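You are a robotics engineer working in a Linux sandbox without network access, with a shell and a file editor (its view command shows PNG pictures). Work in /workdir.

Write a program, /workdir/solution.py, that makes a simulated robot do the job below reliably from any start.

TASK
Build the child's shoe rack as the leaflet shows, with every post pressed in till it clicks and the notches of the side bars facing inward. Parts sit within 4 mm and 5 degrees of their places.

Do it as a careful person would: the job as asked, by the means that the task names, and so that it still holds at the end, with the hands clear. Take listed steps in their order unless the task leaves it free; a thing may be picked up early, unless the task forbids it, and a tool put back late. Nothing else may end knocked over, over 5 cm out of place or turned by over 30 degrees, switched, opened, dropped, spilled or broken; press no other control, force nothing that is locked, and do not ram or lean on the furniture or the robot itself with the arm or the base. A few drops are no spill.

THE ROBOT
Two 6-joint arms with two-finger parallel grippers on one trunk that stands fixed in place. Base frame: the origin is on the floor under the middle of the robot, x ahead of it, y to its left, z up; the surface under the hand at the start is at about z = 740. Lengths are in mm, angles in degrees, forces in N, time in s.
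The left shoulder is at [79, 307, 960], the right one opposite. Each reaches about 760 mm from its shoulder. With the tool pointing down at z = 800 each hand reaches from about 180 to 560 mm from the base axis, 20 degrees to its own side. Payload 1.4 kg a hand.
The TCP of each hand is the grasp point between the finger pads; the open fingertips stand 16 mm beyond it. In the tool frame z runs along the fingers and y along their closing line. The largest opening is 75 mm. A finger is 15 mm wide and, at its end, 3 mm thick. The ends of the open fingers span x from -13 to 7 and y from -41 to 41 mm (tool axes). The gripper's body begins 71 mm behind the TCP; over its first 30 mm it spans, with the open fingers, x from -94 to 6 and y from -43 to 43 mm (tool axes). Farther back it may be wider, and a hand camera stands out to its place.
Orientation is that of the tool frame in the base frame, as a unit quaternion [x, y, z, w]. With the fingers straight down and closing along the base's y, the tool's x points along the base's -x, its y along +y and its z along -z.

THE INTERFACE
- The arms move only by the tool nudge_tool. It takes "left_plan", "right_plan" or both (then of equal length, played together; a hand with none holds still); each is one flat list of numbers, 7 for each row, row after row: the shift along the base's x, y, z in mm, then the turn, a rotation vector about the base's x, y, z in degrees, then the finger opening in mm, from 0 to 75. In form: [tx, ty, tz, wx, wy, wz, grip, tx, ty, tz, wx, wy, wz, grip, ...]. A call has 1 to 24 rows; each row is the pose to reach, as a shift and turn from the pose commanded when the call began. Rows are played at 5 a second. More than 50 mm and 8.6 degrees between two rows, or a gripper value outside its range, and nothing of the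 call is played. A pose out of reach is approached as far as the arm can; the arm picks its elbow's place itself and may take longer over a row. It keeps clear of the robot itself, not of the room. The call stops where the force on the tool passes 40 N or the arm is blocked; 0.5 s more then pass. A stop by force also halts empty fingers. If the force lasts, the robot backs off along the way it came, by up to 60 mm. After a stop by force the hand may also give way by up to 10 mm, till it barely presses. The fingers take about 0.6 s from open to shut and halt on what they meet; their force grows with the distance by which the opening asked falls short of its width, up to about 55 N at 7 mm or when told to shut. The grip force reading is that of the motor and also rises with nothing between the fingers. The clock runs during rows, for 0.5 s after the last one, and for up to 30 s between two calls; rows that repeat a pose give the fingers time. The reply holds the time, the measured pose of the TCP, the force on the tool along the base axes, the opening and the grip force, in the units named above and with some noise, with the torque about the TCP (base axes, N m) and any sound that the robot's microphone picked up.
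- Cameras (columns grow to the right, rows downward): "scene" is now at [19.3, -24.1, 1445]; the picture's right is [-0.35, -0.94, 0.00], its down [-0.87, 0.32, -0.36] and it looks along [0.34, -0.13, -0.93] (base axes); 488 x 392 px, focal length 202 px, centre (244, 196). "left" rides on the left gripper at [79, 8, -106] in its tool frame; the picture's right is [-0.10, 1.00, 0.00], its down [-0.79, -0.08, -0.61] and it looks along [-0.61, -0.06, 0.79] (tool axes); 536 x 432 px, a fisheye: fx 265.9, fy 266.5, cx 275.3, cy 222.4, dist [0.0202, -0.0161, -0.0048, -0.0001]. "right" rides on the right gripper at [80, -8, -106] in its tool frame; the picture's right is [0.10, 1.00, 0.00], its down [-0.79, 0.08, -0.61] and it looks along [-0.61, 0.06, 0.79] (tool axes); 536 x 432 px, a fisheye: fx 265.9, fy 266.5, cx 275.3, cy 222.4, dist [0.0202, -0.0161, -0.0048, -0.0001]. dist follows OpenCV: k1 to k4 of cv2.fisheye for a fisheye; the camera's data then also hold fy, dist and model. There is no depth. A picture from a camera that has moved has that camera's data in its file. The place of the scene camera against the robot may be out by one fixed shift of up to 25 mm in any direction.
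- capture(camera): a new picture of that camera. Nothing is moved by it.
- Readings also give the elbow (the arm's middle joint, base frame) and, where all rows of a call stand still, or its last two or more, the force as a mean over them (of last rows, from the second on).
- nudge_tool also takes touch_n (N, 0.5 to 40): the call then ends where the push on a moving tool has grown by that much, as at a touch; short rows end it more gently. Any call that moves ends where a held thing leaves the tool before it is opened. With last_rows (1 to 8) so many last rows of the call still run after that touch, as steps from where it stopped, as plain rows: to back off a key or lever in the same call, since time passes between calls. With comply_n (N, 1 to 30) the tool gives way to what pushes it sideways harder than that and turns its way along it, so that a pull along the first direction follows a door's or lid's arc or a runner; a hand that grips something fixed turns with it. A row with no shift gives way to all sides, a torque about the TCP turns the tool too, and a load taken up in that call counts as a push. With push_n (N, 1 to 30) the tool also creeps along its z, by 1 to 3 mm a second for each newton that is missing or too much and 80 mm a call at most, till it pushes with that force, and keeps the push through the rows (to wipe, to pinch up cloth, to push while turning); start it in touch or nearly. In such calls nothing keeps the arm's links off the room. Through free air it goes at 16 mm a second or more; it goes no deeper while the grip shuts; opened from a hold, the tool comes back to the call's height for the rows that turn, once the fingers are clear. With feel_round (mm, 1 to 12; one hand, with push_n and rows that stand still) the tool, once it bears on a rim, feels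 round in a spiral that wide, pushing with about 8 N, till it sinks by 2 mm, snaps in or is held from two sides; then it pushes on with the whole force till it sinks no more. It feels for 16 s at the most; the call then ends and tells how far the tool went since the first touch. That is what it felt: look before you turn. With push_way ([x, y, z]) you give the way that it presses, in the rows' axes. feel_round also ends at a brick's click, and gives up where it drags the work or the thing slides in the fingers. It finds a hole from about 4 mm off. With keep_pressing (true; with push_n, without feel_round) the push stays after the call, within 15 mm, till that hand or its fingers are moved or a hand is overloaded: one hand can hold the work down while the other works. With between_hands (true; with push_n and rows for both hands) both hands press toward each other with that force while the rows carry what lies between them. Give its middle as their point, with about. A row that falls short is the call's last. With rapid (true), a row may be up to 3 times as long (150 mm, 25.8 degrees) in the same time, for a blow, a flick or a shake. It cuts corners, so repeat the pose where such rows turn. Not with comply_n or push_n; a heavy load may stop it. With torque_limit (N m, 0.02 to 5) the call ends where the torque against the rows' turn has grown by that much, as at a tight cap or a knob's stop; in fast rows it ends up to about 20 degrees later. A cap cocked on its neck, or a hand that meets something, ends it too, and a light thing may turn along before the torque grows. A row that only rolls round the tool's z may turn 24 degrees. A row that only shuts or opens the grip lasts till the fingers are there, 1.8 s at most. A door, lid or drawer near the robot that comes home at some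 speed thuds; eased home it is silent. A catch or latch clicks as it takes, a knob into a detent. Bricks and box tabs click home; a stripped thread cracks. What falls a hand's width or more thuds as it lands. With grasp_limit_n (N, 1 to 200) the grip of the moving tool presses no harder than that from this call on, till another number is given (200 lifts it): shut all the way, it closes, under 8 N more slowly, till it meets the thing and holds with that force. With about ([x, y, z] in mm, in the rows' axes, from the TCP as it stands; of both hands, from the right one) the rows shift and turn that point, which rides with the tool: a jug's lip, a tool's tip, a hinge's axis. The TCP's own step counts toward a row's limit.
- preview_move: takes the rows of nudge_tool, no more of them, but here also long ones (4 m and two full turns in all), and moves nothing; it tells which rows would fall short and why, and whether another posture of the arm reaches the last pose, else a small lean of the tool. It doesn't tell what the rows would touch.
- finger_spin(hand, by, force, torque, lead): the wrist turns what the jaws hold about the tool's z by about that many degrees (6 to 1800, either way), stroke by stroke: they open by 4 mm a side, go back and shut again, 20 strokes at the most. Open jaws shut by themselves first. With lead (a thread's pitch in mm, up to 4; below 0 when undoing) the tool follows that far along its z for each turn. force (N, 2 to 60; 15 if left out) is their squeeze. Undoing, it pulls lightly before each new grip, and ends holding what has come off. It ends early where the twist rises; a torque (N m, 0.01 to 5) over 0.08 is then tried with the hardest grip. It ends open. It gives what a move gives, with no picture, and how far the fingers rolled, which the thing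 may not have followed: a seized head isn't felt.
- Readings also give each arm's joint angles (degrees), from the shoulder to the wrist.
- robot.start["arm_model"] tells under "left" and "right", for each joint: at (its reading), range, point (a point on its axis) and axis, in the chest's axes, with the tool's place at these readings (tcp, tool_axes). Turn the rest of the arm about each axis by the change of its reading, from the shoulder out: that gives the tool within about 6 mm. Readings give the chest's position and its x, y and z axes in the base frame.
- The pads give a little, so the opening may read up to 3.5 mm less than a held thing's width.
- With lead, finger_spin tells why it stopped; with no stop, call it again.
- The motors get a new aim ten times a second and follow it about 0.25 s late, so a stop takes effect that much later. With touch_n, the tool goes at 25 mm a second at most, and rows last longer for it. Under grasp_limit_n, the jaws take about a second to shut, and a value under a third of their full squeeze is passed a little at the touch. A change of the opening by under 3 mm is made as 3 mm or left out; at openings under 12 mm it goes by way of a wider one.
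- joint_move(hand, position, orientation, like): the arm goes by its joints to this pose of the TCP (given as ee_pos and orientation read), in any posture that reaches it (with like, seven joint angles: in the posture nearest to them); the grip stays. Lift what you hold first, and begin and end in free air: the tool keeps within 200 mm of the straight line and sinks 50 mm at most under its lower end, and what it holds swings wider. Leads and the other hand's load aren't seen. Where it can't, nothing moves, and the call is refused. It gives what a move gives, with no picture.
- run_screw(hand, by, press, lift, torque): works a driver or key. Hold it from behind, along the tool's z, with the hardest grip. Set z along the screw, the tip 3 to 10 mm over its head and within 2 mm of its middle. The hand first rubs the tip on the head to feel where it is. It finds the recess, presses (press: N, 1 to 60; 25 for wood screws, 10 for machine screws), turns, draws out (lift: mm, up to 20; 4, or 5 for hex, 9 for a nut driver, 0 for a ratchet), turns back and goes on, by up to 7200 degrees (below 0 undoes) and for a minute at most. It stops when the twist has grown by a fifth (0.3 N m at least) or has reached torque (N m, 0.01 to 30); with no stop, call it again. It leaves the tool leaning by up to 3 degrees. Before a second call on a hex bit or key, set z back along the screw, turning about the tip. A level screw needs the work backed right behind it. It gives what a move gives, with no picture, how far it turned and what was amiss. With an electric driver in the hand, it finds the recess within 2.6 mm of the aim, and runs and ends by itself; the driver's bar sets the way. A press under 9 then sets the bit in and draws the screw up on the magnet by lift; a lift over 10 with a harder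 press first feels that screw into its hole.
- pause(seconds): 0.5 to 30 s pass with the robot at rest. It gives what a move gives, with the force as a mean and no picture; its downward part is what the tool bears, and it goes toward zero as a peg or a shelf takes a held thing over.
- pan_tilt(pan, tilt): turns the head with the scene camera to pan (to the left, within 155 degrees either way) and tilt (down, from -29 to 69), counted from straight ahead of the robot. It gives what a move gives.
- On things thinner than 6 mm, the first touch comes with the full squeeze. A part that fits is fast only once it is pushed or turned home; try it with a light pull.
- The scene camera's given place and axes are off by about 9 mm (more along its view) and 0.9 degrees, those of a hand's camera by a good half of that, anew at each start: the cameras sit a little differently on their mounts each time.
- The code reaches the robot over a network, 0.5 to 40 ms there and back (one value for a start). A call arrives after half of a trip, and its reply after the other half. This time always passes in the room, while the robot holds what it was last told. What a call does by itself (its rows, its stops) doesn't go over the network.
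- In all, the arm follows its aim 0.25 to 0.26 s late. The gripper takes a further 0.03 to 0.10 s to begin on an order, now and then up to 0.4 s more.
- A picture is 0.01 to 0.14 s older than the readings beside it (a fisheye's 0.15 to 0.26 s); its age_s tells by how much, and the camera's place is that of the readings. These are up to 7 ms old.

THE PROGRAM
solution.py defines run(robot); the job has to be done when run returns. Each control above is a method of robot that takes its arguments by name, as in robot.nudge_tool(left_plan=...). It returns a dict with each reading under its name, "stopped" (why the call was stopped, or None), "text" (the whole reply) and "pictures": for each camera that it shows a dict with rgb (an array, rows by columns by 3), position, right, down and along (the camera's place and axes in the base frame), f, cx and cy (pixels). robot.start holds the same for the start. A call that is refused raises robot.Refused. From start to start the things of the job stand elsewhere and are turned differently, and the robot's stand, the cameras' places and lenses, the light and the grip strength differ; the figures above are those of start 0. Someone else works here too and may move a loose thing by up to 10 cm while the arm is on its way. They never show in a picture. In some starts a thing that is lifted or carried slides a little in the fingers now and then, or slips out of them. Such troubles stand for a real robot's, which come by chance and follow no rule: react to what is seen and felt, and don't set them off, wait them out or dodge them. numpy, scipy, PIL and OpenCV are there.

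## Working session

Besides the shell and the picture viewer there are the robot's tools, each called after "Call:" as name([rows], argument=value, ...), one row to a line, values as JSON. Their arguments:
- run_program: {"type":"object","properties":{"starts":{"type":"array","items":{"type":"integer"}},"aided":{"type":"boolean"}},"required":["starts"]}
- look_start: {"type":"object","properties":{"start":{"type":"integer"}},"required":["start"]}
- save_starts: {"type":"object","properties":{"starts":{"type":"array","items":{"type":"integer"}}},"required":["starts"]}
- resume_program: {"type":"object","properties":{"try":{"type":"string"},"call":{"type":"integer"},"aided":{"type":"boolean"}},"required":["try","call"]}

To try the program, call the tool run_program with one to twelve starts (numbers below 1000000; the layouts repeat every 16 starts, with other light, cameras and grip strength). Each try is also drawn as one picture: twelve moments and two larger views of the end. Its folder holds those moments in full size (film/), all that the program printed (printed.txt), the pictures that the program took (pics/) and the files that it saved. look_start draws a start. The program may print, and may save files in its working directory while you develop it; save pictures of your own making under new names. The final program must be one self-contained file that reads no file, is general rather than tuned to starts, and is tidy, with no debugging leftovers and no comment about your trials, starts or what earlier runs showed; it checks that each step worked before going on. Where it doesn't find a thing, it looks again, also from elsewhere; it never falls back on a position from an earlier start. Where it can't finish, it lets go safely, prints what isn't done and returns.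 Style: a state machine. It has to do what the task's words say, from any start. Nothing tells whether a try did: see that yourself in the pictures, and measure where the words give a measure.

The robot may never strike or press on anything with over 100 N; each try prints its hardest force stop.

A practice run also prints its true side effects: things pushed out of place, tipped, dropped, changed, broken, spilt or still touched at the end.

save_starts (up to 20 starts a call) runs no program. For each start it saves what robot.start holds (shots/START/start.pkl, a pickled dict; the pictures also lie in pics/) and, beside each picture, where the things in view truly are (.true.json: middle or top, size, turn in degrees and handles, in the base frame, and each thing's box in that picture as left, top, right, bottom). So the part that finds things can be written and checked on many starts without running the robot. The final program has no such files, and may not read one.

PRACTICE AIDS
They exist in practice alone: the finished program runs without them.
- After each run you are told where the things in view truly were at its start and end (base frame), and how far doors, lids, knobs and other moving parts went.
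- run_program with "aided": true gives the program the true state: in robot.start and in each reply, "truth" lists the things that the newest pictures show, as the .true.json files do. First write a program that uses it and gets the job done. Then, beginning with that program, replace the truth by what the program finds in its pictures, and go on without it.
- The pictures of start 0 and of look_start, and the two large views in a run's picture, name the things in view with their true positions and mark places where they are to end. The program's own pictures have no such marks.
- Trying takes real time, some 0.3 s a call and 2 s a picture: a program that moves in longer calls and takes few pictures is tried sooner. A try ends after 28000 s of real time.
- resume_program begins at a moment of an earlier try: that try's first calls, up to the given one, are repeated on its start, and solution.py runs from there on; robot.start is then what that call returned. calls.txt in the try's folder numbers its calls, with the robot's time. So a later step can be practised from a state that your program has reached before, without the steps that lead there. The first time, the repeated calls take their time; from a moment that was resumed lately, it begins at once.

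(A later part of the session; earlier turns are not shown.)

```bash
cd /workdir && cat src/g_plan.py
```

```text
# ---------------------------------------------------------------- choosing grasps, relays and viewpoints

Grasp = collections.namedtuple("Grasp", "pose opening cost firm")
Move = collections.namedtuple("Move", "cost action hand part place tool opening partner", defaults=[None])
HOVER = 55.0
SPINS = np.array([turn("z", angle) for angle in range(0, 360, 15)])


def pinch(point, azimuth, tilt, depth):
    """A hand that has the point on the middle line of its pads, this far beyond the TCP."""
    return tool(point, azimuth, tilt) @ at(6 - 0.4 * depth, 0, -depth)


def rod_grasps(opening, rows):
    return [Grasp(flip @ pinch([0, 0, along], 0, tilt, depth), opening, cost, True)
            for along, tilt, depth, cost in rows for flip in (np.eye(4), turn("y", 180))]


def bar_grasps(rows):
    return [Grasp(turn("z", side) @ at(0, 0, 21) @ turn("y", roll) @ pinch([0, along, 0], 90, tilt, depth),
                  46 if abs(roll) > 45 else 38, cost, not roll) for along, tilt, roll, depth, cost in rows for side in (0, 180)]


BAR_GRASPS = bar_grasps(
    [(0, 0, 0, 4, 0.1), (0, 15, 0, 4, 0), (0, 30, 0, 4, 0.3), (0, 45, 0, 4, 1), (0, -15, 0, 4, 0.6),
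     (-21, 0, 0, 4, 0.8), (-21, 30, 0, 4, 0.8), (21, 0, 0, 4, 0.8), (-46, 15, 0, 4, 2), (-46, 45, 0, 4, 3.5)]
    + [(along, tilt, 0, 8, 1.2) for along in (-21, 0, 21) for tilt in (-20, -10, 0)] + [(33, tilt, 0, 8, 2) for tilt in (-8, 8)]
    + [(0, tilt, side * roll, 9, roll / 6) for tilt in (0, 20) for roll in (15, 26, 37) for side in (-1, 1)]
    + [(along, tilt, roll, 9, 2) for along, tilt in ((-50, 35), (50, -20), (-50, 0)) for roll in (-90, 90, 180)])
GRASPS = {
    POST: rod_grasps(36, [(42, 30, 0, 0), (42, 43, 0, 0.5), (42, 15, 0, 0.8), (33, 62, 9, 3), (33, 90, 9, 5),
                          (-33, 90, 9, 5), (33, -55, 9, 4)]),
    RAIL: rod_grasps(30, [(0, 90, 6, 0), (0, 70, 6, 0.5), (0, 110, 6, 0.5), (45, 90, 6, 1), (45, 70, 6, 1.3),
                          (-45, 90, 6, 1), (0, 90, 10.5, 1.5), (45, 80, 10.5, 2.5), (-45, 90, 10.5, 2.5)]),
    MIDDLE_BAR: BAR_GRASPS, TOP_BAR: BAR_GRASPS}


def moved_with(kind, old, new, T):
    """Pose T, moved as a part has moved from old to new; a rod's turn about itself or end for end doesn't count."""
    if kind.round:
        a, b = old[:3, 2], new[:3, 2]
        new = pose(aligned(a, np.sign(a @ b) * b)[:3, :3] @ old[:3, :3], new[:3, 3])
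    return new @ inv(old) @ T


def way_in(purpose, T):
    """The direction in which a hand comes to its pose."""
    if purpose == "meet":
        return T[..., :3, 2]
    across = T[..., :3, 1] * (purpose == "pick")
    return unit(across * across[..., 2:] - UP)


class Planner:
    """Rates hand poses by reach and clearance, and finds the cheapest chain of grasps that brings a part to its seat."""

    RELAY, CHEAP = {"hand_over": 3.0, "set_down": 4.0}, 4.5

    def __init__(self, belief, room, sight, start):
        self.belief, self.room, self.sight = belief, room, sight
        self.random, self.whim, self.shunned = np.random.default_rng(2), 0.0, []
        self.fields = {hand: View(hand, start["pictures"][hand]) for hand in HANDS}
        for hand, field in self.fields.items():
            field.cover_hand(MOUNTS[hand], WIDE)
            field.open = cv2.erode(field.open, np.ones((21, 21)))

    def shun(self, move, cost):
        """Hand poses like those of a move that has failed cost more from now on."""
        self.shunned += [(m.hand, m.tool, cost) for m in (move, move.partner) if m]

    def rate(self, hand, T, opening, purpose, part):
        """The cost of each pose in an array: infinite if the hand can't come to it."""
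        kin = self.belief.kin[hand]
        q = kin.inverse(np.array([shifted(T, -d * way_in(purpose, T)) for d in (0, 0.4 * HOVER, HOVER + 10)]))
        margin = kin.margin(q).min(0)
        cost = np.where(margin > 5, (np.maximum(22 - margin, 0) / 9) ** 2, np.inf)
        if purpose != "meet":
            cost[T[:, 2, 2] > -0.25] = np.inf
        i = np.flatnonzero(np.isfinite(cost))
        if len(i):
            gaps = self.room.clearance(hand, q[:, i], opening, ignore=[part], alone=True)
            gap = np.minimum(gaps.min(0), gaps[-1] - 6)
            cost[i] += np.where(gap > 0, (np.maximum(12 - gap, 0) / 6) ** 2, np.inf) + (np.maximum(22 - gaps[-1], 0) / 9) ** 2
            lever = kin.jacobian(q[0, i], T[i, :3, 3])[:, 2]
            give = np.sum(lever ** 2 / Arm.STIFFNESS, 1)
            cost[i] += (give / 5.5) ** 3 * (1 if purpose == "press" else 0.3) + 0.3 * (q[0, i, 5] / 1.5) ** 2
            if purpose == "press":
                aim = q[0, i] - 24 * lever / Arm.STIFFNESS
                cost[i] += 12 * ((kin.margin(aim) < 0) | (self.room.own_gap(self.room.body(hand, aim, opening)) < 0))
            if part.kind.round:
                cost[i] += (1 if purpose == "meet" else 12) * T[i, 2, 1] ** 2
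        for _, failed, penalty in (entry for entry in self.shunned if entry[0] == hand):
            cost += penalty * np.exp(-np.sum(((T - failed)[:, :3] / [0.5, 0.5, 0.5, 50]) ** 2, (1, 2)))
        return cost + self.whim * self.random.random(len(cost))

    def options(self, hand, part, grasps, places, purpose):
        """For each place of a part and each grasp: the cost and pose of the hand, a rod being turned as suits best."""
        spins = SPINS if part.kind.round else SPINS[:1]
        T = np.array(places)[:, None, None] @ spins @ np.array([g.pose for g in grasps])[:, None]
        cost, openings = np.zeros(T.shape[:3]), np.array([g.opening for g in grasps])
        for opening in set(openings):
            some = T[:, openings == opening]
            cost[:, openings == opening] = self.rate(hand, some.reshape(-1, 4, 4), opening, purpose, part).reshape(some.shape[:3])
        return cost.min(2), np.take_along_axis(T, cost.argmin(2)[:, :, None, None, None], 2)[:, :, 0]

    def stations(self, kind):
        """Poses in the air at which a part may go from hand to hand."""
        level = aligned(kind.axis, np.array([0, 1.0, 0])) @ at(*-kind.shape.ball[:3])
        yaws, rolls = ((0, -25, 25), [0]) if kind.round else ([0], range(0, 360, 30))
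        return [at(x, 0, z) @ turn("z", yaw + end) @ turn("y", roll) @ level for x, z in ((300, 1080), (380, 1060), (350, 1150))
                for yaw in yaws for end in (0, 180) for roll in rolls]

    def spots(self, part):
        """Poses for a bar on the table, with free room round them; rods would roll away."""
        if part.kind.round:
            return []
        low, high = self.room.low + 20, self.room.high - 20
        steps = np.arange(2500)[:, None] * [0.81917, 0.67104, 0.5497] + self.whim
        places = np.r_[low, 0] + steps % 1 * np.r_[high - low, 360]
        places = np.array([at(x, y, TABLE) @ turn("z", angle) @ part.kind.rests[0] for x, y, angle in places])
        balls = moved_balls(places, part.kind.balls)
        inside = np.all((balls[..., :2] > low) & (balls[..., :2] < high), (1, 2))
        return places[inside][self.room.distance(balls[inside] + [0, 0, 14, 0], [part]).min(1) > 13][:300]

    @staticmethod
    def apart(kind, grasps):
        """For each two grasps: nothing if both hands fit on the part at once, else infinity."""
        hands = np.array([moved_balls(g.pose, hand_balls(g.opening + 10)[0]) for g in grasps])
        if kind.round:
            hands[..., 0], hands[..., 1] = norm(hands[..., :2]), 0
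        return np.array([np.where(ball_gaps(hands, balls) > 14, 0, np.inf) for balls in hands])

    def relays(self, part, grasps, value, wanted, spots):
        """Lowers the value of each grasp where another hand or a spot on the table helps.

        Returns the first moves of these ways, and the cost of going on from each spot.
        Of the awkward grasps, only the wanted ones are followed up on the table.
        """
        moves, onward, price = {}, np.zeros(0), np.array([g.cost for g in grasps])
        stations, apart = self.stations(part.kind), self.apart(part.kind, grasps)
        air = {hand: self.options(hand, part, grasps, stations, "meet") for hand in HANDS}
        used = {hand: np.flatnonzero(wanted[hand] | (price < 1)) for hand in HANDS}
        table = {hand: self.options(hand, part, [grasps[g] for g in used[hand]], spots, "pick") for hand in HANDS if len(spots)}
        for _, hand in itertools.product(range(2), HANDS):
            other = OTHER[hand]
            total = air[hand][0][:, :, None] + apart + (air[other][0] + price + value[other])[:, None] + self.RELAY["hand_over"]
            for g in np.flatnonzero(total.min((0, 2)) < value[hand]):
                s, k = np.unravel_index(total[:, g].argmin(), total[:, g].shape)
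                T, value[hand][g] = air[hand][1][s, g], total[s, g, k]
                place = T @ inv(grasps[g].pose)
                partner = Move(0, "meet", other, part, place, air[other][1][s, k], grasps[k].opening + 10)
                moves[hand, g] = Move(total[s, g, k], "hand_over", hand, part, place, T, grasps[g].opening + 10, partner)
            if table:
                onward = np.min([(table[h][0] + (price + value[h])[used[h]]).min(1) for h in HANDS], 0)
                total = table[hand][0] + onward[:, None] + self.RELAY["set_down"]
                for g, costs, tools in zip(used[hand], total.T, table[hand][1].swapaxes(0, 1)):
                    s = costs.argmin()
                    if costs[s] < value[hand][g]:
                        value[hand][g] = costs[s]
                        moves[hand, g] = Move(costs[s], "set_down", hand, part, spots[s], tools[s], grasps[g].opening)
        return moves, onward

    def seatings(self, part, grasps, seat):
        """For each hand and grasp, the cost of bringing the part home; and the moves that do it."""
        place, value, moves = self.belief.shelf.pose @ seat.pose, {}, {}
        places = [place, place @ turn("y", 180)][:1 + part.kind.round]
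        for hand in HANDS:
            cost, T = self.options(hand, part, grasps, places, "press" if part.kind is POST else "fit")
            value[hand] = cost.min(0) + [0 if g.firm else np.inf for g in grasps]
            for g, end in enumerate(cost.argmin(0)):
                moves[hand, g] = Move(value[hand][g], "fit", hand, part, place, T[end, g], grasps[g].opening)
        return value, moves

    def pick(self, parts, seats, surcharges=None):
        """Shares the parts out among the seats: pairs of a seat and the move that takes up its part, the cheapest first."""
        grasps = GRASPS[parts[0].kind]
        price = np.array([g.cost for g in grasps])
        picks = {hand: [self.options(hand, part, grasps, [part.pose], "pick") for part in parts] for hand in HANDS}
        costs = np.array([[cost[0] + price for cost, _ in picks[hand]] for hand in HANDS])
        costs += 0 if surcharges is None else surcharges[:, None]
        wanted = dict(zip(HANDS, np.isfinite(costs).any(1)))
        values = [self.seatings(parts[0], grasps, seat)[0] for seat in seats]
        for with_help in (False, True):
            for value in values if with_help else ():
                self.relays(parts[0], grasps, value, wanted, self.spots(parts[0]))
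            totals = np.array([[costs[h] + value[hand] for h, hand in enumerate(HANDS)] for value in values])
            plans = []
            for s, p in zip(*linear_sum_assignment(totals.min((1, 3)).clip(max=100))):
                h, g = np.unravel_index(totals[s, :, p].argmin(), totals[s, :, p].shape)
                T = picks[HANDS[h]][p][1][0, g]
                plans.append((seats[s], Move(totals[s, h, p, g], "pick", HANDS[h], parts[p], parts[p].pose, T, grasps[g].opening)))
            if max(move.cost for _, move in plans) < self.CHEAP:
                break
        return sorted(plans, key=lambda plan: plan[1].cost)

    def carry(self, part, seat):
        """The best next move for a held part."""
        grasps = [self.present_grasp(part)] + GRASPS[part.kind]
        value, moves = self.seatings(part, grasps, seat)
        if value[part.hand][0] > self.CHEAP:
            wanted = {hand: np.arange(len(grasps)) < (hand == part.hand) for hand in HANDS}
            moves.update(self.relays(part, grasps, value, wanted, self.spots(part))[0])
        return moves[part.hand, 0]

    @staticmethod
    def present_grasp(part):
        return Grasp(inv(part.pose), 46 if part.kind in BARS else GRASPS[part.kind][0].opening, np.inf, True)

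    def holds(self, part, purpose):
        """Each grasp of a part where it is, for each hand, with the move that takes it."""
        grasps = GRASPS[part.kind]
        for hand in HANDS:
            cost, T = self.options(hand, part, grasps, [part.pose], purpose)
            for g, grasp in enumerate(grasps):
                yield grasp, Move(cost[0, g] + grasp.cost, purpose, hand, part, part.pose, T[0, g], grasp.opening)

    def easiest(self, part, purpose):
        return min((move for _, move in self.holds(part, purpose)), key=lambda move: move.cost)

    def standing_aside(self, posts, bars):
        """For each loose post, a surcharge unless it is among those that most keep a hand from one of the bars."""
        gaps = np.full(len(posts), 20.0)
        for bar in bars:
            with self.room.foreseen((), (POST,)):
                move = self.easiest(bar, "pick")
            if self.easiest(bar, "pick").cost > move.cost + 3:
                q = self.belief.kin[move.hand].inverse(np.array([shifted(move.tool, rise * UP) for rise in (0, 25, HOVER)]))
                body = self.room.body(move.hand, q, move.opening).reshape(-1, 4)
                gaps = np.minimum(gaps, [ball_gaps(moved_balls(post.pose, POST.balls), body) for post in posts])
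        return np.minimum((gaps - gaps.min()) / 2, 10)

    def stow(self, bar, seat, future):
        """The next move toward standing a bar where it is easy to bring to its seat in the future."""
        grasps, moves = GRASPS[bar.kind], [Move(np.inf, "set_down", bar.hand, bar, None, None, 0)]
        with self.room.foreseen(future[0], ()):
            spots = self.spots(bar)
        with self.room.foreseen(*future):
            onward = self.relays(bar, grasps, self.seatings(bar, grasps, seat)[0], dict.fromkeys(HANDS, False), spots)[1]
        if bar.hand:
            holds = [(self.present_grasp(bar), moves[0]._replace(cost=0))]
        else:
            holds = sorted(self.holds(bar, "pick"), key=lambda hold: hold[1].cost)[:12]
        for grasp, move in holds if len(spots) else ():
            cost, T = self.options(move.hand, bar, [grasp], spots, "pick")
            total = move.cost + self.RELAY["set_down"] + cost[:, 0] + onward
            s = total.argmin()
            move = move._replace(place=spots[s], tool=T[s, 0], opening=grasp.opening) if bar.hand else move
            moves.append(move._replace(cost=total[s]))
        return min(moves, key=lambda move: move.cost)

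    def lookout(self, hand, points, distance, across=None, unlike=(), avoid=None, part=None):
        """A pose from which the hand's camera has the points in plain view, if possible along a given line.

        It keeps off grazing views, which glare; and near the points, the outline of a given part is to stand out.
        """
        belief, kin, count, centre = self.belief, self.belief.kin[hand], 4000, points.mean(0)
        azimuth, tilt, right, down, far = self.random.uniform([-150, -15, -0.7, -0.8, 0.75], [150, 65, 0.7, 0.2, 1.5], (count, 5)).T
        T = np.tile(np.eye(4), (count, 1, 1))
        T[:, :3, :3] = Rotation.from_euler("ZY", np.c_[azimuth, 180 - tilt], degrees=True).as_matrix()
        seen_at = apply(MOUNTS[hand], unit(np.c_[right, down, np.ones(count)]) * distance * far[:, None])
        T[:, :3, 3] = centre - (T[:, :3, :3] @ seen_at[..., None])[..., 0]
        T[0] = belief.tool(hand)
        q, cameras = kin.inverse(T), T @ MOUNTS[hand]
        P, rays = apply(np.linalg.inv(cameras), points), centre - cameras[:, :3, 3]
        shown = self.fields[hand].shows(P)
        score = -1.5 * np.abs(np.log(norm(rays) / distance)) + 0.8 * unit(P)[..., 2].min(1)
        score += 2 * np.abs(unit(rays) @ across) if across is not None else -unit(rays)[:, 2]
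        score -= (np.maximum(unit(rays)[:, 2] + 0.35, 0) / 0.22) ** 2
        score -= sum(1.5 * np.exp(-norm(cameras[:, :3, 3] - eye) / 90) for eye in unlike)
        score -= 0.15 * np.nan_to_num(norm(q - belief.angles(hand))) + 1e3 * (kin.margin(q) < 10)
        score -= np.nan_to_num(np.maximum(q[:, 4] / DEG - 125, 0) / 20) ** 2
        order = np.argsort(-score - 4 * shown.mean(1))[:500]
        order = order[score[order] > -100]
        if len(order) and avoid is not None:
            order = order[ball_gaps(self.room.body(hand, q[order], WIDE), avoid) > 35]
        order = order[self.room.clearance(hand, q[order], WIDE) > 25][:30] if len(order) else order
        for i in order:
            surroundings = self.sight.surroundings(hand, [part], cameras[i])
            shown[i] &= self.sight.unhidden(P[i] * 0.95, P[i] * 0.95, None, *surroundings)
            if part:
                X = belief.where(part)
                outline = self.sight.outline(self.fields[hand], part.kind, inv(cameras[i]) @ X, surroundings)[0]
                outline = outline[norm(apply(X, outline)[:, None] - points).min(1) < 40]
                ends = part.kind.round * np.sum(np.abs(outline[:, 2]) >= part.kind.length / 2)
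                score[i] += 3 * np.tanh(len(outline) / 25) + 2 * np.tanh(ends / 3)
        return T[order[np.argmax(score[order] + 4 * shown[order].mean(1))]] if len(order) else None
```

```bash
cd /workdir && sed -n 1,330p src/h_job.py
```

```text
# ---------------------------------------------------------------- the job

FORCES, BAR_FORCES = (16, 20, 24, 28), (10,)
RAIL_ENTRY = at(6.5 - RAIL.length / 2, 0, 3) @ turn("y", -3) @ at(RAIL.length / 2)


class Seat:
    """Where a part belongs on the shelf, and how deep it goes in. A post is fast only once it has clicked."""

    def __init__(self, name, kind, T, depth):
        self.name, self.kind, self.pose, self.depth = name, kind, T, depth
        self.part, self.clicks, self.presses, self.relays, self.troubles = None, 0, 0, 0, 0

    def empty(self):
        self.part, self.clicks, self.presses = None, 0, 0

    def done(self):
        return self.part is not None and (self.clicks > 0 or self.kind is not POST)


def leaflet():
    """The steps of the leaflet, each a list of seats. The shelf's x points to the robot's left, its y toward the robot."""
    steps = []
    for storey, (level, bar) in enumerate((("lower", MIDDLE_BAR), ("upper", TOP_BAR))):
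        up = at(0, 0, storey * STOREY)
        sides, rows = (("left", 1), ("right", -1)), (("far", -1), ("middle", 0), ("near", 1))
        steps.append([Seat(f"{level} {row} {side} post", POST, up @ at(x * SOCKET_X, y * SOCKET_Y, POST_MIDDLE), 18)
                      for row, y in rows if y for side, x in sides])
        steps.append([Seat(f"{side} {bar.name}", bar, up @ at(x * SOCKET_X, 0, BAR_FOOT) @ turn("z", 90 + 90 * x), 18)
                      for side, x in sides])
        steps.append([Seat(f"{level} {row} rail", RAIL, up @ at(0, y * NOTCH_PITCH, RAIL_MIDDLE) @ turn("y", 90), 15)
                      for row, y in rows])
    return steps


def feet(kind, T):
    """The lower end of an upright part, or both ends of a level one."""
    ends = apply(T, kind.ends)
    return ends[ends[:, 2] < ends[:, 2].min() + 50]


class Job:
    """The state machine. Each state is a method that returns the name of the next, or raises Trouble."""

    PATIENCE = 10
    PARKS = {"left": tool([300, 470, 1020], 35, 10), "right": tool([300, -470, 1020], -35, 10)}

    def __init__(self, robot):
        self.robot, self.belief, self.arms = robot, Belief(robot.start), {}
        self.room, self.sight = Room(self.belief), Sight(self.belief)
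        self.planner = Planner(self.belief, self.room, self.sight, robot.start)
        for hand in HANDS:
            self.arms[hand] = Arm(robot, hand, self.belief, self.arms)
        self.steps = leaflet()
        self.seat, self.move, self.later_seat, self.stowed = self.steps[0][0], None, None, []
        self.zones, self.reviews, self.searches, self.inspections = {}, [], 0, 0
        self.last_seen = np.array([400.0, 300.0])

    def run(self, state="survey"):
        while state:
            try:
                state = getattr(self, state)()
            except Trouble as trouble:
                print(f"{self.seat.name}, {state}: {trouble}")
                if state in ("pick", "hand_over", "set_down", "fit"):
                    self.planner.shun(self.move, 6 if isinstance(trouble, NoWay) else 1)
                if state in ("fit", "secure", "press") and not isinstance(trouble, NoWay):
                    self.belief.shelf.misses = max(self.belief.shelf.misses, 1)
                self.seat.troubles += 1
                state = "finish" if self.seat.troubles > self.PATIENCE else "recover"

    # Getting about.

    def claim(self, hand, T, force=0):
        """The room that an arm needs at T; to press, it has to aim far below."""
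        kin = self.belief.kin[hand]
        q = kin.inverse(T)
        bend = self.arms[hand].bend(q, T[:3, 3], -force * UP)
        return self.room.body(hand, q + np.outer([0, 0.35, 0.7, 1.05], bend), 40, self.belief.held(hand)).reshape(-1, 4)

    def reach(self, hand, T, opening=None, way=None, claim=None):
        """Takes a hand to T, exactly if the way in is given. The other hand makes room, also for what is claimed."""
        belief, arm, other = self.belief, self.arms[hand], OTHER[hand]
        q = arm.kin.inverse(T)
        if arm.kin.margin(q) < 1:
            raise NoWay("a pose is out of reach")
        width = max(arm.width, opening or 0)
        may_park = not belief.held(other) and norm(between(belief.tool(other), self.PARKS[other])[:3]) > 60
        needed = np.vstack([self.claim(hand, T)] + ([] if claim is None else [claim]))
        crowded = may_park and ball_gaps(needed, self.room.body(other, belief.angles(other), WIDE)) < 20
        vias = None if crowded else self.room.route(hand, q, width)
        if vias is None and may_park and T is not self.PARKS[hand]:
            self.reach(other, self.PARKS[other])
        if vias is None:
            vias = self.room.route(hand, q, width)
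        if vias is None:
            raise NoWay(f"the {hand} arm finds no free way")
        if opening:
            arm.opening = opening
        if way is None:
            arm.travel([*vias, q])
        else:
            arm.settle(T, way, vias)
        self.check_load(hand)

    def write_off(self, part):
        """The part is not where it was believed to be: it will have to be looked for."""
        self.last_seen = self.belief.where(part)[:2, 3]
        for seat in itertools.chain(*self.steps):
            if seat.part is part:
                seat.empty()
        self.belief.lose(part)

    def check_load(self, hand):
        part = self.belief.held(hand)
        if part and self.arms[hand].width < part.kind.width - 7:
            self.write_off(part)
            raise Trouble(f"the {part.kind.name} has slipped out of the fingers")

    def let_go(self, move, way):
        arm = self.arms[move.hand]
        arm.grip(move.opening)
        arm.withdraw(-way, HOVER)

    # Looking.

    def look(self, hand):
        """Takes a picture, corrects the belief by it, and looks in it for whatever is missing or has been moved."""
        belief = self.belief
        self.arms[hand].wait()
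        view = self.sight.view(hand, self.robot.capture(camera=hand)["pictures"][hand])
        self.sight.follow_all(view, belief.known())
        for thing in belief.known():
            if thing.misses == 1 and thing.base is None and thing.kind not in STORES:
                self.unsettle(thing, 2.5)
                self.sight.follow(view, thing)
        self.sight.discover(view, (self.room.window - 480, self.room.window + 10))
        for thing in belief.known():
            if thing.misses >= 3 and thing.kind.width and not (thing.built or thing.hand):
                self.write_off(thing)
        if self.room.low is not None:
            self.room.take_stock()
        return view

    def look_at(self, hand, points, distance, **wishes):
        T = self.planner.lookout(hand, points, distance, **wishes)
        if T is None:
            return None
        try:
            self.reach(hand, T, WIDE)
        except NoWay:
            return None
        return self.look(hand)

    def look_over(self, hand, zone):
        """Looks at a patch of the table, each time from another side."""
        points = np.array([[min(zone[0] + x, self.room.window), zone[1] + y, TABLE + 20]
                           for x in (-110, 0, 110) for y in (-110, 0, 110)])
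        view = self.look_at(hand, points, 330, unlike=self.zones[zone])
        self.zones[zone].append(self.belief.camera(hand)[:3, 3])
        return view

    def unsettle(self, thing, size=1.0):
        """Allows for a thing having slid: between the jaws if it is held, else on what it stands on."""
        if thing.hand:
            frame, doubt = self.belief.tool(thing.hand), spread([3, 0.2, 3], [0.3, 3, 0.3])
            doubt += carried(spread([0, 0, 4], 0), np.eye(4), frame)
        else:
            frame, doubt = at(*thing.pose[:3, 3]), spread([2, 2, 0.02], [0.01, 0.01, 150 / thing.kind.length])
        self.belief.loosen(thing, frame, doubt * size ** 2)

    def misfit(self, part, place):
        """From each foot of a part to where it belongs."""
        gaps = feet(part.kind, place)[None] - feet(part.kind, self.belief.where(part))[:, None]
        return gaps[np.arange(len(gaps)), norm(gaps).argmin(1)]

    def unsure(self, part, axes=slice(0, 2)):
        """How well the feet of a part are known against the shelf, in mm: sideways unless other axes are named."""
        T = self.belief.where(part)
        doubt = self.belief.doubt(part, self.belief.thing_moves(self.belief.shelf))
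        return max(np.sqrt(np.diag(carried(doubt, T, at(*foot)))[axes].sum()) for foot in feet(part.kind, T))

    def watch(self, hand, part, place, **wishes):
        """The hand looks at the feet of a part from the side, along the jaws if it is held; at a rail, at its nearer end."""
        T = self.belief.where(part)
        points = feet(part.kind, T)
        across = self.belief.tool(part.hand)[:3, 1] if part.hand else np.cross(UP, T[:3, :3] @ part.kind.axis)
        if part.kind is RAIL:
            end = points[norm(points - self.belief.kin[hand].points[0]).argmin()]
            points = np.array([end, end + 0.3 * (place[:3, 3] - end)])
            across = 3 * unit(self.belief.shelf.pose[:3, 1] + UP + 0.3 * unit(place[:3, 3] - end))
        points = np.vstack([points + rise * UP for rise in (-25, 0, 15)])
        return self.look_at(hand, points, 210, across=across, part=part, **wishes)

    # Taking hold.

    def take_hold(self, move):
        """Comes up to a part, looks whether it still is where it was, and grips it."""
        belief, arm, part = self.belief, self.arms[move.hand], move.part
        way = way_in(move.action, move.tool)
        T = moved_with(part.kind, move.place, belief.where(part), move.tool)
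        self.reach(move.hand, shifted(T, -HOVER * way), move.opening, way, self.claim(move.hand, T, FORCES[-1] * (move.action == "press")))
        if not part.base:
            self.unsettle(part)
        seen = part.seen
        self.look(move.hand)
        if part.pose is not None and part.seen == seen and (part.misses or not part.built):
            self.reach(move.hand, shifted(T, -(HOVER + 35) * way), way=way)
            self.look(move.hand)
        if part.pose is None or part.misses:
            if part.pose is not None and not part.hand and not self.belief.shelf.misses:
                self.write_off(part)
            raise Trouble(f"the {part.kind.name} is not where it was")
        before, T = T, moved_with(part.kind, move.place, belief.where(part), move.tool)
        if norm(between(before, T) * [1, 1, 1, 60, 60, 60]) > 22:
            raise Trouble(f"the {part.kind.name} has been moved")
        for _ in range(3):
            arm.settle(T, way)
            if norm(between(belief.tool(move.hand), T)[:3]) < 2.5:
                break
        arm.grip(0)
        if arm.width < part.kind.width - 7:
            self.let_go(move, way)
            if part.built:
                self.write_off(part)
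            raise Trouble(f"the fingers missed the {part.kind.name}")

    def lay_in_jaws(self, part):
        """The jaws have squared the part up, unless their opening shows that it sits askew."""
        across = np.abs(part.pose[1, :3])
        width = part.kind.width if part.kind.round or across[0] > across[2] else 25.3
        if self.arms[part.hand].width < width - 0.3:
            self.belief.clamp(part)
        else:
            self.belief.loosen(part, self.belief.tool(part.hand), spread(2.5, 4))
            self.look(part.hand)

    def push_home(self, hand):
        """Presses a post ever harder till it clicks; a bar only needs a light push."""
        arm, seat = self.arms[hand], self.seat
        q, seat.presses = arm.q, seat.presses + 1
        try:
            for force in FORCES if seat.kind is POST else BAR_FORCES:
                if not arm.clicks:
                    arm.press(q, self.belief.tool(hand)[:3, 3], force)
        except Trouble as trouble:
            print(f"{seat.name}: {trouble}")
        seat.clicks += arm.take_clicks()
        arm.relax(q)
        self.unsettle(self.belief.shelf, 0.7)

    def future_of(self, kind):
        """The seats for a kind of bar; and which seats will be filled, and which loose kinds used up, by its turn."""
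        step = next(i for i, step in enumerate(self.steps) if step[0].kind is kind)
        filled = [seat for seat in itertools.chain(*self.steps[:step]) if not seat.part]
        return self.steps[step], (filled, (POST, MIDDLE_BAR) if kind is TOP_BAR else ())

    def loose(self, *kinds):
        return [t for t in self.belief.of(*kinds) if t.pose is not None and not t.built]

    def rescue(self):
        """A seat and a move that takes up its bar ahead of its turn, or None.

        A bar is moved if the growing rack would put it out of reach, or if, once its posts are in,
        it would have to be set down and taken anew.
        """
        for kind in BARS:
            bars, (seats, future) = self.loose(kind), self.future_of(kind)
            due = future[0] == self.steps[self.steps.index(seats) - 1]
            with self.room.foreseen(*future):
                later = [self.planner.easiest(bar, "pick").cost for bar in bars if future[0]]
            urgent = [bar for bar, cost in zip(bars, later) if self.stowed.count(bar) < 3
                      and (due or cost > self.planner.easiest(bar, "pick").cost + 5)]
            with self.room.foreseen(*future):
                plans = self.planner.pick(bars, seats) if urgent else ()
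            for seat, plan in plans:
                if plan.part in urgent and plan.cost > self.planner.CHEAP:
                    move = self.planner.stow(plan.part, seat, future)
                    if move.cost < plan.cost + (1.5 if due else -3):
                        self.stowed.append(plan.part)
                        return seat, move
        return None

    # The states.

    def survey(self):
        """Finds the shelf from the head, then the other things and the arms' errors from the hands."""
        belief, room = self.belief, self.room
        for hand in HANDS:
            self.reach(hand, self.PARKS[hand], WIDE)
        for head in (None, (0, 58), (-15, 66), (15, 50)):
            if head:
                self.robot.pan_tilt(pan=head[0], tilt=head[1])
            overview = self.sight.view("scene", self.robot.capture(camera="scene")["pictures"]["scene"])
            self.sight.discover(overview, (150, 700))
            if belief.shelf.pose is not None:
                break
        else:
            raise Trouble("the shelf is not to be seen")
        room.window, room.leaflet_end = self.sight.back_of_table(overview) + [-15, 15]
        x, y = belief.shelf.pose[:2, 3]
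        zones = [(x, y + 130), (x - 90, y + 330), (x + 100, y + 330), (x, y - 130), (x - 60, y - 330), (x + 60, y - 330),
                 (x, y + 500), (x - 130, y), (x + 130, y)]
        self.zones = {zone: [] for zone in zones}
        for hand, tour in (("left", zones[:3]), ("right", zones[3:6])):
            views = [view for view in (self.look_over(hand, zone) for zone in tour) if view]
            if not views or not self.sight.find_fingers(hand, views):
                raise Trouble(f"the {hand} camera doesn't make out its fingers")
        for zone in zones[6:] + zones:
            if len(belief.known()) < len(KIT) and self.searches < 6:
                self.searches += 1
                self.look_over("left" if zone[1] >= y else "right", zone)
        if any(store.pose is None for store in belief.of(*STORES)):
            raise Trouble("the post block or the rail holder is not to be seen")
        room.window, room.leaflet_end = self.sight.back_of_table(overview) + [-8, 8]
        room.take_stock()
        return "choose"

    def choose(self):
        """Picks the next seat in the leaflet's order, and the part and hand for it."""
        if self.room.low is None:
            return "survey"
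        if self.belief.shelf.misses:
            return "review"
        if any(self.belief.held(hand) for hand in HANDS):
            return "carry"
        seats = next((left for left in ([s for s in step if not s.done()] for step in self.steps) if left), None)
        if not seats:
            return "inspect"
        self.seat = next((seat for seat in seats if seat.part), seats[0])
```

```bash
cd /workdir && sed -n 330,601p src/h_job.py
```

```text
        self.seat = next((seat for seat in seats if seat.part), seats[0])
        self.planner.whim = min(self.seat.troubles, 3) * 0.7
        if self.seat.part:
            return "press"
        self.later_seat, self.move = self.rescue() or (None, None)
        if self.move:
            return "pick"
        parts = self.loose(self.seat.kind)
        if not parts:
            return "search"
        surcharges = self.planner.standing_aside(parts, self.loose(MIDDLE_BAR)) if self.seat.kind is POST else None
        self.seat, self.move = self.planner.pick(parts, seats if self.seat.kind in BARS else seats[:1], surcharges)[0]
        if np.isinf(self.move.cost):
            if any(t.pose is None for t in self.belief.of(self.seat.kind)):
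                return "search"
            raise Trouble(f"no hand can bring a {self.seat.kind.name} there")
        return "pick"

    def review(self):
        """Looks at the shelf from above, where it may have been pushed."""
        shelf = self.belief.shelf
        free = [hand for hand in HANDS if not self.belief.held(hand)]
        hand = free[len(self.reviews) % len(free)]
        self.unsettle(shelf, 2)
        points = apply(shelf.pose, [(1.2 * x, 1.5 * y, 20) for x, y in SOCKETS + [(0, 0)]])
        self.look_at(hand, points, 350, unlike=self.reviews[-4:])
        self.reviews.append(self.belief.camera(hand)[:3, 3])
        if shelf.misses:
            raise Trouble("the shelf is not where it was")
        return "choose"

    def search(self):
        """Looks over the table for a missing part, first near where one was last seen."""
        self.searches += 1
        if self.searches % 4 == 0:
            self.seat.troubles += 1
        if self.seat.troubles > self.PATIENCE:
            raise Trouble(f"no {self.seat.kind.name} is to be found")
        zone = min(self.zones, key=lambda z: norm(z - self.last_seen) + 130 * len(self.zones[z]))
        self.look_over("left" if zone[1] + 30 * (-1) ** self.searches > 0 else "right", zone)
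        return "choose"

    def pick(self):
        move = self.move
        self.take_hold(move)
        store = move.part.base
        self.belief.hand_to(move.part, move.hand)
        if store:
            self.unsettle(store, 0.6)
        self.arms[move.hand].withdraw(UP, HOVER)
        self.check_load(move.hand)
        self.lay_in_jaws(move.part)
        return "carry"

    def carry(self):
        part = next(self.belief.held(hand) for hand in HANDS if self.belief.held(hand))
        if part.kind is self.seat.kind:
            self.move = self.planner.carry(part, self.seat)
        else:
            self.move = self.planner.stow(part, self.later_seat, self.future_of(part.kind)[1])
        if np.isinf(self.move.cost):
            self.lay_aside(part)
            raise Trouble(f"the {part.kind.name} is held so that it can't be fitted")
        self.seat.relays += self.move.action != "fit"
        if self.seat.relays > 6:
            self.seat.relays -= 3
            raise Trouble(f"the {part.kind.name} is passed on again and again")
        return self.move.action

    def hand_over(self):
        move, part = self.move, self.move.part
        self.reach(move.hand, move.tool)
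        self.unsettle(part)
        self.look(move.hand)
        self.take_hold(move.partner)
        self.belief.hand_to(part, move.partner.hand)
        self.let_go(move, way_in("meet", move.tool))
        self.check_load(move.partner.hand)
        self.lay_in_jaws(part)
        return "carry"

    def set_down(self):
        """Stands a bar on the table, to take it anew with another grasp or hand."""
        belief, move, part = self.belief, self.move, self.move.part
        self.reach(move.hand, shifted(move.tool, HOVER * UP), way=-UP, claim=self.claim(move.hand, move.tool))
        self.unsettle(part)
        self.look(move.hand)
        T = shifted(move.place @ inv(part.pose), -UP)
        if self.room.clearance(move.hand, belief.kin[move.hand].inverse(T), move.opening) < -4:
            raise Trouble("the bar has slid in the fingers")
        self.arms[move.hand].settle(T, -UP)
        belief.put(part, move.place, spread([2, 2, 0.2], [0.2, 0.2, 2]), belief.shelf)
        part.base = None
        self.let_go(move, way_in("pick", move.tool))
        return "choose"

    def fit(self):
        """Lines the held part up over its seat by both cameras, and lowers it in.

        A rail goes in with one end first, slides on till that end touches the back of its notch, and is then levelled.
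        """
        belief, move, seat, part = self.belief, self.move, self.seat, self.move.part
        arm, watcher, eyes = self.arms[move.hand], OTHER[move.hand], []
        entry = seat.pose @ turn("y", -90) @ RAIL_ENTRY @ turn("y", 90) if part.kind is RAIL else seat.pose

        def goal(place, shift):
            return moved_with(part.kind, move.tool @ part.pose, belief.shelf.pose @ at(*shift) @ place, move.tool)

        claim = self.claim(move.hand, goal(seat.pose, 0 * UP), {POST: FORCES[-1], RAIL: 4}.get(part.kind, BAR_FORCES[-1]))
        self.reach(move.hand, goal(entry, [0, 40 * (part.kind is RAIL), seat.depth + 28]), way=-UP, claim=claim)
        self.unsettle(part)
        self.unsettle(belief.shelf, 0.5)
        self.look(move.hand)
        for _ in range(3):
            seen = part.seen
            self.watch(watcher, part, belief.shelf.pose @ seat.pose, unlike=eyes, avoid=claim)
            eyes.append(belief.camera(watcher)[:3, 3])
            if part.seen > seen and self.unsure(part) < (2.5 if part.kind is RAIL else 1.3) and self.unsure(part, [2]) < 3:
                break
        if self.unsure(part) > (4 if part.kind is RAIL else 2.5) or belief.shelf.misses:
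            raise Trouble(f"the {part.kind.name} and its seat are not seen well enough")
        T = goal(seat.pose, 0 * UP)
        if norm(between(move.tool, T)[:3]) > 25 or np.isinf(self.planner.rate(move.hand, T[None], move.opening, "fit", part)[0]):
            raise Trouble(f"the {part.kind.name} or the shelf has moved")
        gap = seat.depth + 5 + min(2 * self.unsure(part, [2]), 10)
        self.hover(arm, goal(entry, gap * UP), belief.shelf.pose @ entry)
        self.unsettle(part, 0.3)
        self.look(watcher)
        self.hover(arm, goal(entry, gap * UP), belief.shelf.pose @ entry, 1.0)
        arm.take_clicks()
        arm.glide(goal(entry, -0.5 * UP), -UP, gap, 4.5)
        if part.kind is RAIL:
            arm.shove(goal(entry, [-14, 0, 0]))
            arm.shove(goal(seat.pose, [-5, 0, -2]))
        if not arm.clicks and not self.is_in(part, part.kind in BARS):
            raise Trouble(f"the {part.kind.name} doesn't go in")
        return "secure"

    def hover(self, arm, T, place, good=0.0):
        """Settles over a seat till the held part is lined up with it."""
        for _ in range(4):
            part = self.belief.held(arm.hand)
            if norm(self.misfit(part, place)[:, :2]).max() < good * (2 if part.kind is RAIL else 1):
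                break
            arm.settle(T, -UP)
            self.check_load(arm.hand)
            good = max(good, 1.0) + 0.15

    def is_in(self, part, by_sight):
        """Whether the held part has sunk into its seat; it may have tipped or missed, which only a picture tells."""
        belief = self.belief
        if by_sight:
            belief.jolt(part.hand)
            self.unsettle(part, 0.6)
            self.unsettle(belief.shelf, 0.5)
            self.look(OTHER[part.hand])
            belief.jolt(part.hand)
        misfit = self.misfit(part, belief.shelf.pose @ self.seat.pose)
        return norm(misfit).max() < 7.5 and not belief.shelf.misses if by_sight else abs(misfit[:, 2].mean()) < 7

    def secure(self):
        """The part is in its seat: it is pressed home, and the hand lets go."""
        belief, move, seat, part = self.belief, self.move, self.seat, self.move.part
        if part.kind is not RAIL:
            self.push_home(move.hand)
        if part.kind is POST and not seat.clicks and not self.is_in(part, True):
            seat.empty()
            raise Trouble("the post has missed its socket")
        belief.put(part, belief.shelf.pose @ seat.pose, SEATED, belief.shelf)
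        seat.part, part.built, part.side = part, True, 9
        self.planner.shunned.clear()
        self.let_go(move, -UP)
        self.unsettle(belief.shelf, 1 if part.kind is RAIL else 0.5)
        if part.kind is not POST and not self.lies_in(seat):
            raise Trouble(f"the {part.kind.name} has not sunk into its place")
        return "choose"

    def lies_in(self, seat):
        """Measures where a rail or bar lies; if that is not in its seat, it counts as a loose part again."""
        belief, part = self.belief, seat.part
        for rise, doubt in ((0, spread(2.5, 0.8)), (6, spread(6, 2.5))):
            belief.put(part, shifted(belief.shelf.pose @ seat.pose, rise * UP), doubt, belief.shelf)
            for hand in HANDS:
                self.look(hand)
            for hand in HANDS:
                if self.unsure(part, [2]) > 1.8 and part.misses < 2:
                    self.watch(hand, part, part.pose)
            if self.unsure(part, [2]) < 2.5:
                break
        else:
            self.write_off(part)
            return False
        place = belief.shelf.pose @ seat.pose
        if norm(self.misfit(part, place)).max() < 5.5:
            belief.put(part, place, spread([0.3, 0.8, 1.2], 0.2) if part.kind is RAIL else SEATED, belief.shelf)
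            return True
        seat.empty()
        part.base, part.built = None, False
        return False

    def press(self):
        """Takes hold of a post that has not clicked yet, and presses it again."""
        seat = self.seat
        if seat.presses >= 3:
            print(f"{seat.name}: pressed with the full force, but no click was heard")
            seat.clicks = 1
            return "choose"
        move = self.move = self.planner.easiest(seat.part, "press")
        if np.isinf(move.cost):
            raise Trouble("no hand can press it")
        self.take_hold(move)
        self.push_home(move.hand)
        self.let_go(move, -UP)
        return "choose"

    def inspect(self):
        """Looks the finished rack over from both sides."""
        belief = self.belief
        self.inspections += 1
        for hand, x in zip(HANDS, (SOCKET_X, -SOCKET_X)):
            points = [(k * x, y, RAIL_MIDDLE + z) for k in (1, 0.4) for y in (-NOTCH_PITCH, NOTCH_PITCH) for z in (0, STOREY)]
            self.look_at(hand, apply(belief.shelf.pose, points), 300, across=belief.shelf.pose[:3, 1])
        rails = [seat for step in self.steps for seat in step if seat.kind is RAIL]
        suspects = [seat for seat in rails if seat.part.misses and self.inspections < 3]
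        return "finish" if all([self.lies_in(seat) for seat in suspects]) else "choose"

    def recover(self):
        """Frees the hands from wherever they are, so that the job can be planned anew."""
        for hand, arm in self.arms.items():
            self.check_load(hand)
            part = self.belief.held(hand)
            if not part and arm.opening == 0:
                arm.grip(max(36, arm.width + 20))
            gap = self.room.clearance(hand, self.belief.angles(hand), arm.width, part)
            if gap < 10:
                near_other = gap < self.room.clearance(hand, self.belief.angles(hand), arm.width, part, alone=True)
                with contextlib.suppress(Trouble):
                    arm.withdraw(-self.belief.tool(hand)[:3, 2] if near_other else UP, 45)
        return "choose"

    def lay_aside(self, part):
        """Lowers a held part onto a free place on the table, and lets go."""
        hand, room = part.hand, self.room
        kin = self.belief.kin[hand]
        for x, y, azimuth, tilt in self.planner.random.uniform([*room.low, -90, 0], [*room.high, 90, 45], (400, 4)):
            T = tool([x, y, TABLE], azimuth, tilt)
            balls = np.vstack([moved_balls(T @ part.pose, part.kind.balls), moved_balls(T, hand_balls(40)[0])])
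            T = shifted(T, (TABLE + 2 - np.min(balls[:, 2] - balls[:, 3])) * UP)
            q = kin.inverse(np.array([shifted(T, rise * UP) for rise in (0, 15, HOVER)]))
            if kin.margin(q).min() > 8 and room.clearance(hand, q[1:], 40, part, alone=True).min() > 14:
                self.reach(hand, shifted(T, HOVER * UP), way=-UP, claim=self.claim(hand, T))
                self.arms[hand].settle(T, -UP)
                self.write_off(part)
                self.let_go(Move(0, "set_down", hand, part, None, T, 40), -UP)
                return

    def finish(self):
        """Puts down what is still held, takes the hands away and says what is not done."""
        for hand in HANDS:
            try:
                self.recover()
                if self.belief.held(hand):
                    self.lay_aside(self.belief.held(hand))
                self.reach(hand, self.PARKS[hand])
            except Trouble as trouble:
                print(f"the {hand} hand is not parked: {trouble}")
        missing = [seat.name for step in self.steps for seat in step if not seat.done()]
        print("Not done: " + ", ".join(missing) if missing else "The rack is built.")


def run(robot):
    Job(robot).run()
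```

```bash
cd /workdir && cat mk.sh build.py && ls dev runs | head -120 && cat dev/common.py
```

```text
#!/bin/bash
# usage: mk.sh [snapshot to resume from]
cd /workdir
echo "RESUME = '$1'; STATES = 'survey choose review search pick carry hand_over set_down fit secure press inspect recover finish'.split()" > dev/conf.py
python build.py solution.py dev/snap.py dev/conf.py dev/trace.py $2
"""Joins src/*.py into one file.  usage: build.py OUT [extra files appended]"""
import glob,sys
parts=[open(f).read().strip('\n') for f in sorted(glob.glob('/workdir/src/[a-z]_*.py'))+sys.argv[2:]]
open(sys.argv[1],'w').write('\n\n\n'.join(parts)+'\n')
dev:
Ts.pkl
__pycache__
base0.py
base1.py
cal4_left.pkl
cal4_right.pkl
common.py
conf.py
e1.py
e10.py
e11.py
e2.py
e3.py
e4.py
e5.py
e6.py
e7.py
e8.py
e9.py
ed.py
exp2.py
exp3.py
exp_settle.py
f0.txt
f1.txt
fake.py
fing.pkl
fk.sh
fs.sh
kin.py
layouts.pkl
layouts.py
lib.py
mon.sh
plot.py
shp0.py
snap.py
t1.py
t10.py
t11.py
t12.py
t13.py
t14.py
t15.py
t16.py
t17.py
t2.py
t20.py
t21.py
t22.py
t23.py
t24.py
t25.py
t26.py
t3.py
t30.py
t31.py
t32.py
t33.py
t34.py
t35.py
t36.py
t37.py
t38.py
t39.py
t4.py
t40.py
t41.py
t42.py
t43.py
t44.py
t45.py
t46.py
t47.py
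t48.py
t5.py
t50.py
t51.py
t52.py
t53.py
t54.py
t55.py
t56.py
t57.py
t58.py
t59.py
t6.py
t60.py
t61.py
t62.py
t63.py
t7.py
t8.py
t9.py
trace.py
trk0.py
vis0.py
x.py

runs:
002_start7
003_start4
004_start4
005_start4
006_start4
007_start4
008_start4
009_start4
010_start4
011_start4
012_start0
012_start14
012_start3
012_start9
013_start0
014_start4
015_start4
016_start4
017_start4
import sys,pickle,subprocess,importlib,time,json,os
sys.path[:0]=['/workdir','/workdir/dev']
subprocess.run([sys.executable,'/workdir/build.py','/workdir/dev/lib.py','/workdir/dev/snap.py'],check=True)
from lib import *
import lib
from mont import mont
np.set_printoptions(precision=2,suppress=True,linewidth=200)
def overlay(sight,view,things=None,s=2,fits=None):
    b=sight.belief; img=cv2.resize((255*(view.rgb/255)**.8)[:,:,::-1].astype(np.uint8),None,fx=s,fy=s,interpolation=cv2.INTER_CUBIC)
    for t in things or b.known():
        X=inv(b.camera(view.name))@b.where(t); P,o=sight.outline(view,t.kind,X,sight.surroundings(view.name,[t]))
        for u in (view.pixels(apply(X,P))+.5)*s-.5: cv2.circle(img,tuple(np.round(u*16).astype(int)),14,(255,0,255),-1,cv2.LINE_AA,4)
        if t.kind in BARS:
            u=(view.pixels(apply(X,[[0,0,34],[22,0,34]]))*s).astype(int); cv2.line(img,tuple(u[0]),tuple(u[1]),(0,255,255),2)
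        if fits and fits.get(t):
            u=(view.pixels(apply(X,P.mean(0) if len(P) else np.zeros(3)))*s).astype(int); cv2.putText(img,'%d'%(100*fits[t].share),tuple(u),0,.5,(0,255,0),1)
    return img
NAMES={'bottom shelf':SHELF,'rack post':POST,'rack rail':RAIL,'middle side bar':MIDDLE_BAR,'top side bar':TOP_BAR}
def errors(b,truth):
    out=[]
    for tr in truth:
        k=NAMES.get(tr['name']); c=[t for t in b.known() if t.kind is k]
        if k is None: continue
        if not c: out.append((tr['name'],None,None)); continue
        d=[apply(b.where(t),k.shape.ball[:3]*(k is not SHELF)+[0,0,13*(k is SHELF)])-tr['centre'] for t in c]; i=np.argmin(norm(np.array(d)))
        out.append((tr['name'],d[i],c[i]))
    return out
import glob
def folder(run):
    r,_,s=str(run).partition('.'); return glob.glob(f'/workdir/runs/{int(r):03d}_start{s or "*"}')[0]
ST=pickle.load(open('/workdir/shots/0/start.pkl','rb')); FIELDS={}
def snap(run,n,kind='look'):
    f=glob.glob(f'{folder(run)}/snaps/{kind}{n:03d}*.pkl') if kind=='look' else glob.glob(f'{folder(run)}/snaps/state{n:03d}_{kind}.pkl')
    job=load_obj(f[0])
    if not FIELDS: FIELDS.update(Planner(job.belief,job.room,job.sight,ST).fields)
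    job.planner.fields=FIELDS
    job.folder=os.path.dirname(os.path.dirname(f[0])); return job
def picture(folder,n):
    looks=sorted(glob.glob(f'{folder}/snaps/look*.pkl')); pics=sorted((f for f in glob.glob(f'{folder}/pics/*.png') if 'scene' not in f and '/000_' not in f),key=lambda f:int(os.path.basename(f).split('_')[0]))
    f=pics[len(pics)-len(looks)+looks.index(f'{folder}/snaps/look{n:03d}.pkl')]; p=json.load(open(f[:-4]+'.json')); p['rgb']=cv2.imread(f)[:,:,::-1]; return f[:-4].split('_')[-1],p
import re
def events(f):
    return sorted(glob.glob(f+'/snaps/look*.pkl')+glob.glob(f+'/snaps/state*.pkl'),key=lambda x:(int(re.findall(r'\d{3,}',os.path.basename(x))[0]),os.path.getmtime(x)))
def number(a): return int(re.findall(r'\d{3,}',os.path.basename(a))[0])
def truth_of(f,n): return pickle.load(open(f'{f}/snaps/truth{n:03d}.pkl','rb'))
def true_shelves(f):
    """look number -> true shelf pose, refined by the built parts"""
    seats=[s for st in leaflet() for s in st if s.kind is not RAIL and s.pose[2,3]<120]; groups={}; key=None; keys={}
    for a in sorted(glob.glob(f+'/snaps/truth*.pkl'),key=number):
        t=pickle.load(open(a,'rb')); s=next((x for x in t if x['name']=='bottom shelf'),None)
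        if s: key=(s['centre'][0],s['centre'][1],s['yaw'])
        keys[number(a)]=key
        if key: groups.setdefault(key,set()).update((x['name'],*x['centre']) for x in t if x['tilt'] in(0,180) and x['name'] in('rack post','middle side bar'))
    out={}
    for key,items in groups.items():
        S=at(key[0],key[1],740)@turn('z',key[2]+(180 if np.sin(key[2]*DEG)<0 else 0)); A=[np.zeros(2)]; B=[np.zeros(2)]
        for name,*c in items:
            p=apply(inv(S),c)
            for s in seats:
                if NAMES[name] is s.kind and norm(p[:2]-s.pose[:2,3])<3 and abs(p[2]-(67 if s.kind is POST else 128))<1: A.append(s.pose[:2,3]); B.append(p[:2])
        A,B=np.array(A),np.array(B); J=np.zeros((len(A),2,3)); J[:,0,0]=J[:,1,1]=1; J[:,0,2]=-A[:,1]; J[:,1,2]=A[:,0]
        J=np.vstack([J.reshape(-1,3),[0,0,1/DEG]]); x=np.linalg.lstsq(J,np.r_[(B-A).ravel(),0],rcond=None)[0]; out[key]=S@at(x[0],x[1])@turn('z',x[2]/DEG)
    return {n:out.get(k) for n,k in keys.items()}
def middle(kind,T): return apply(T,kind.shape.ball[:3])
```

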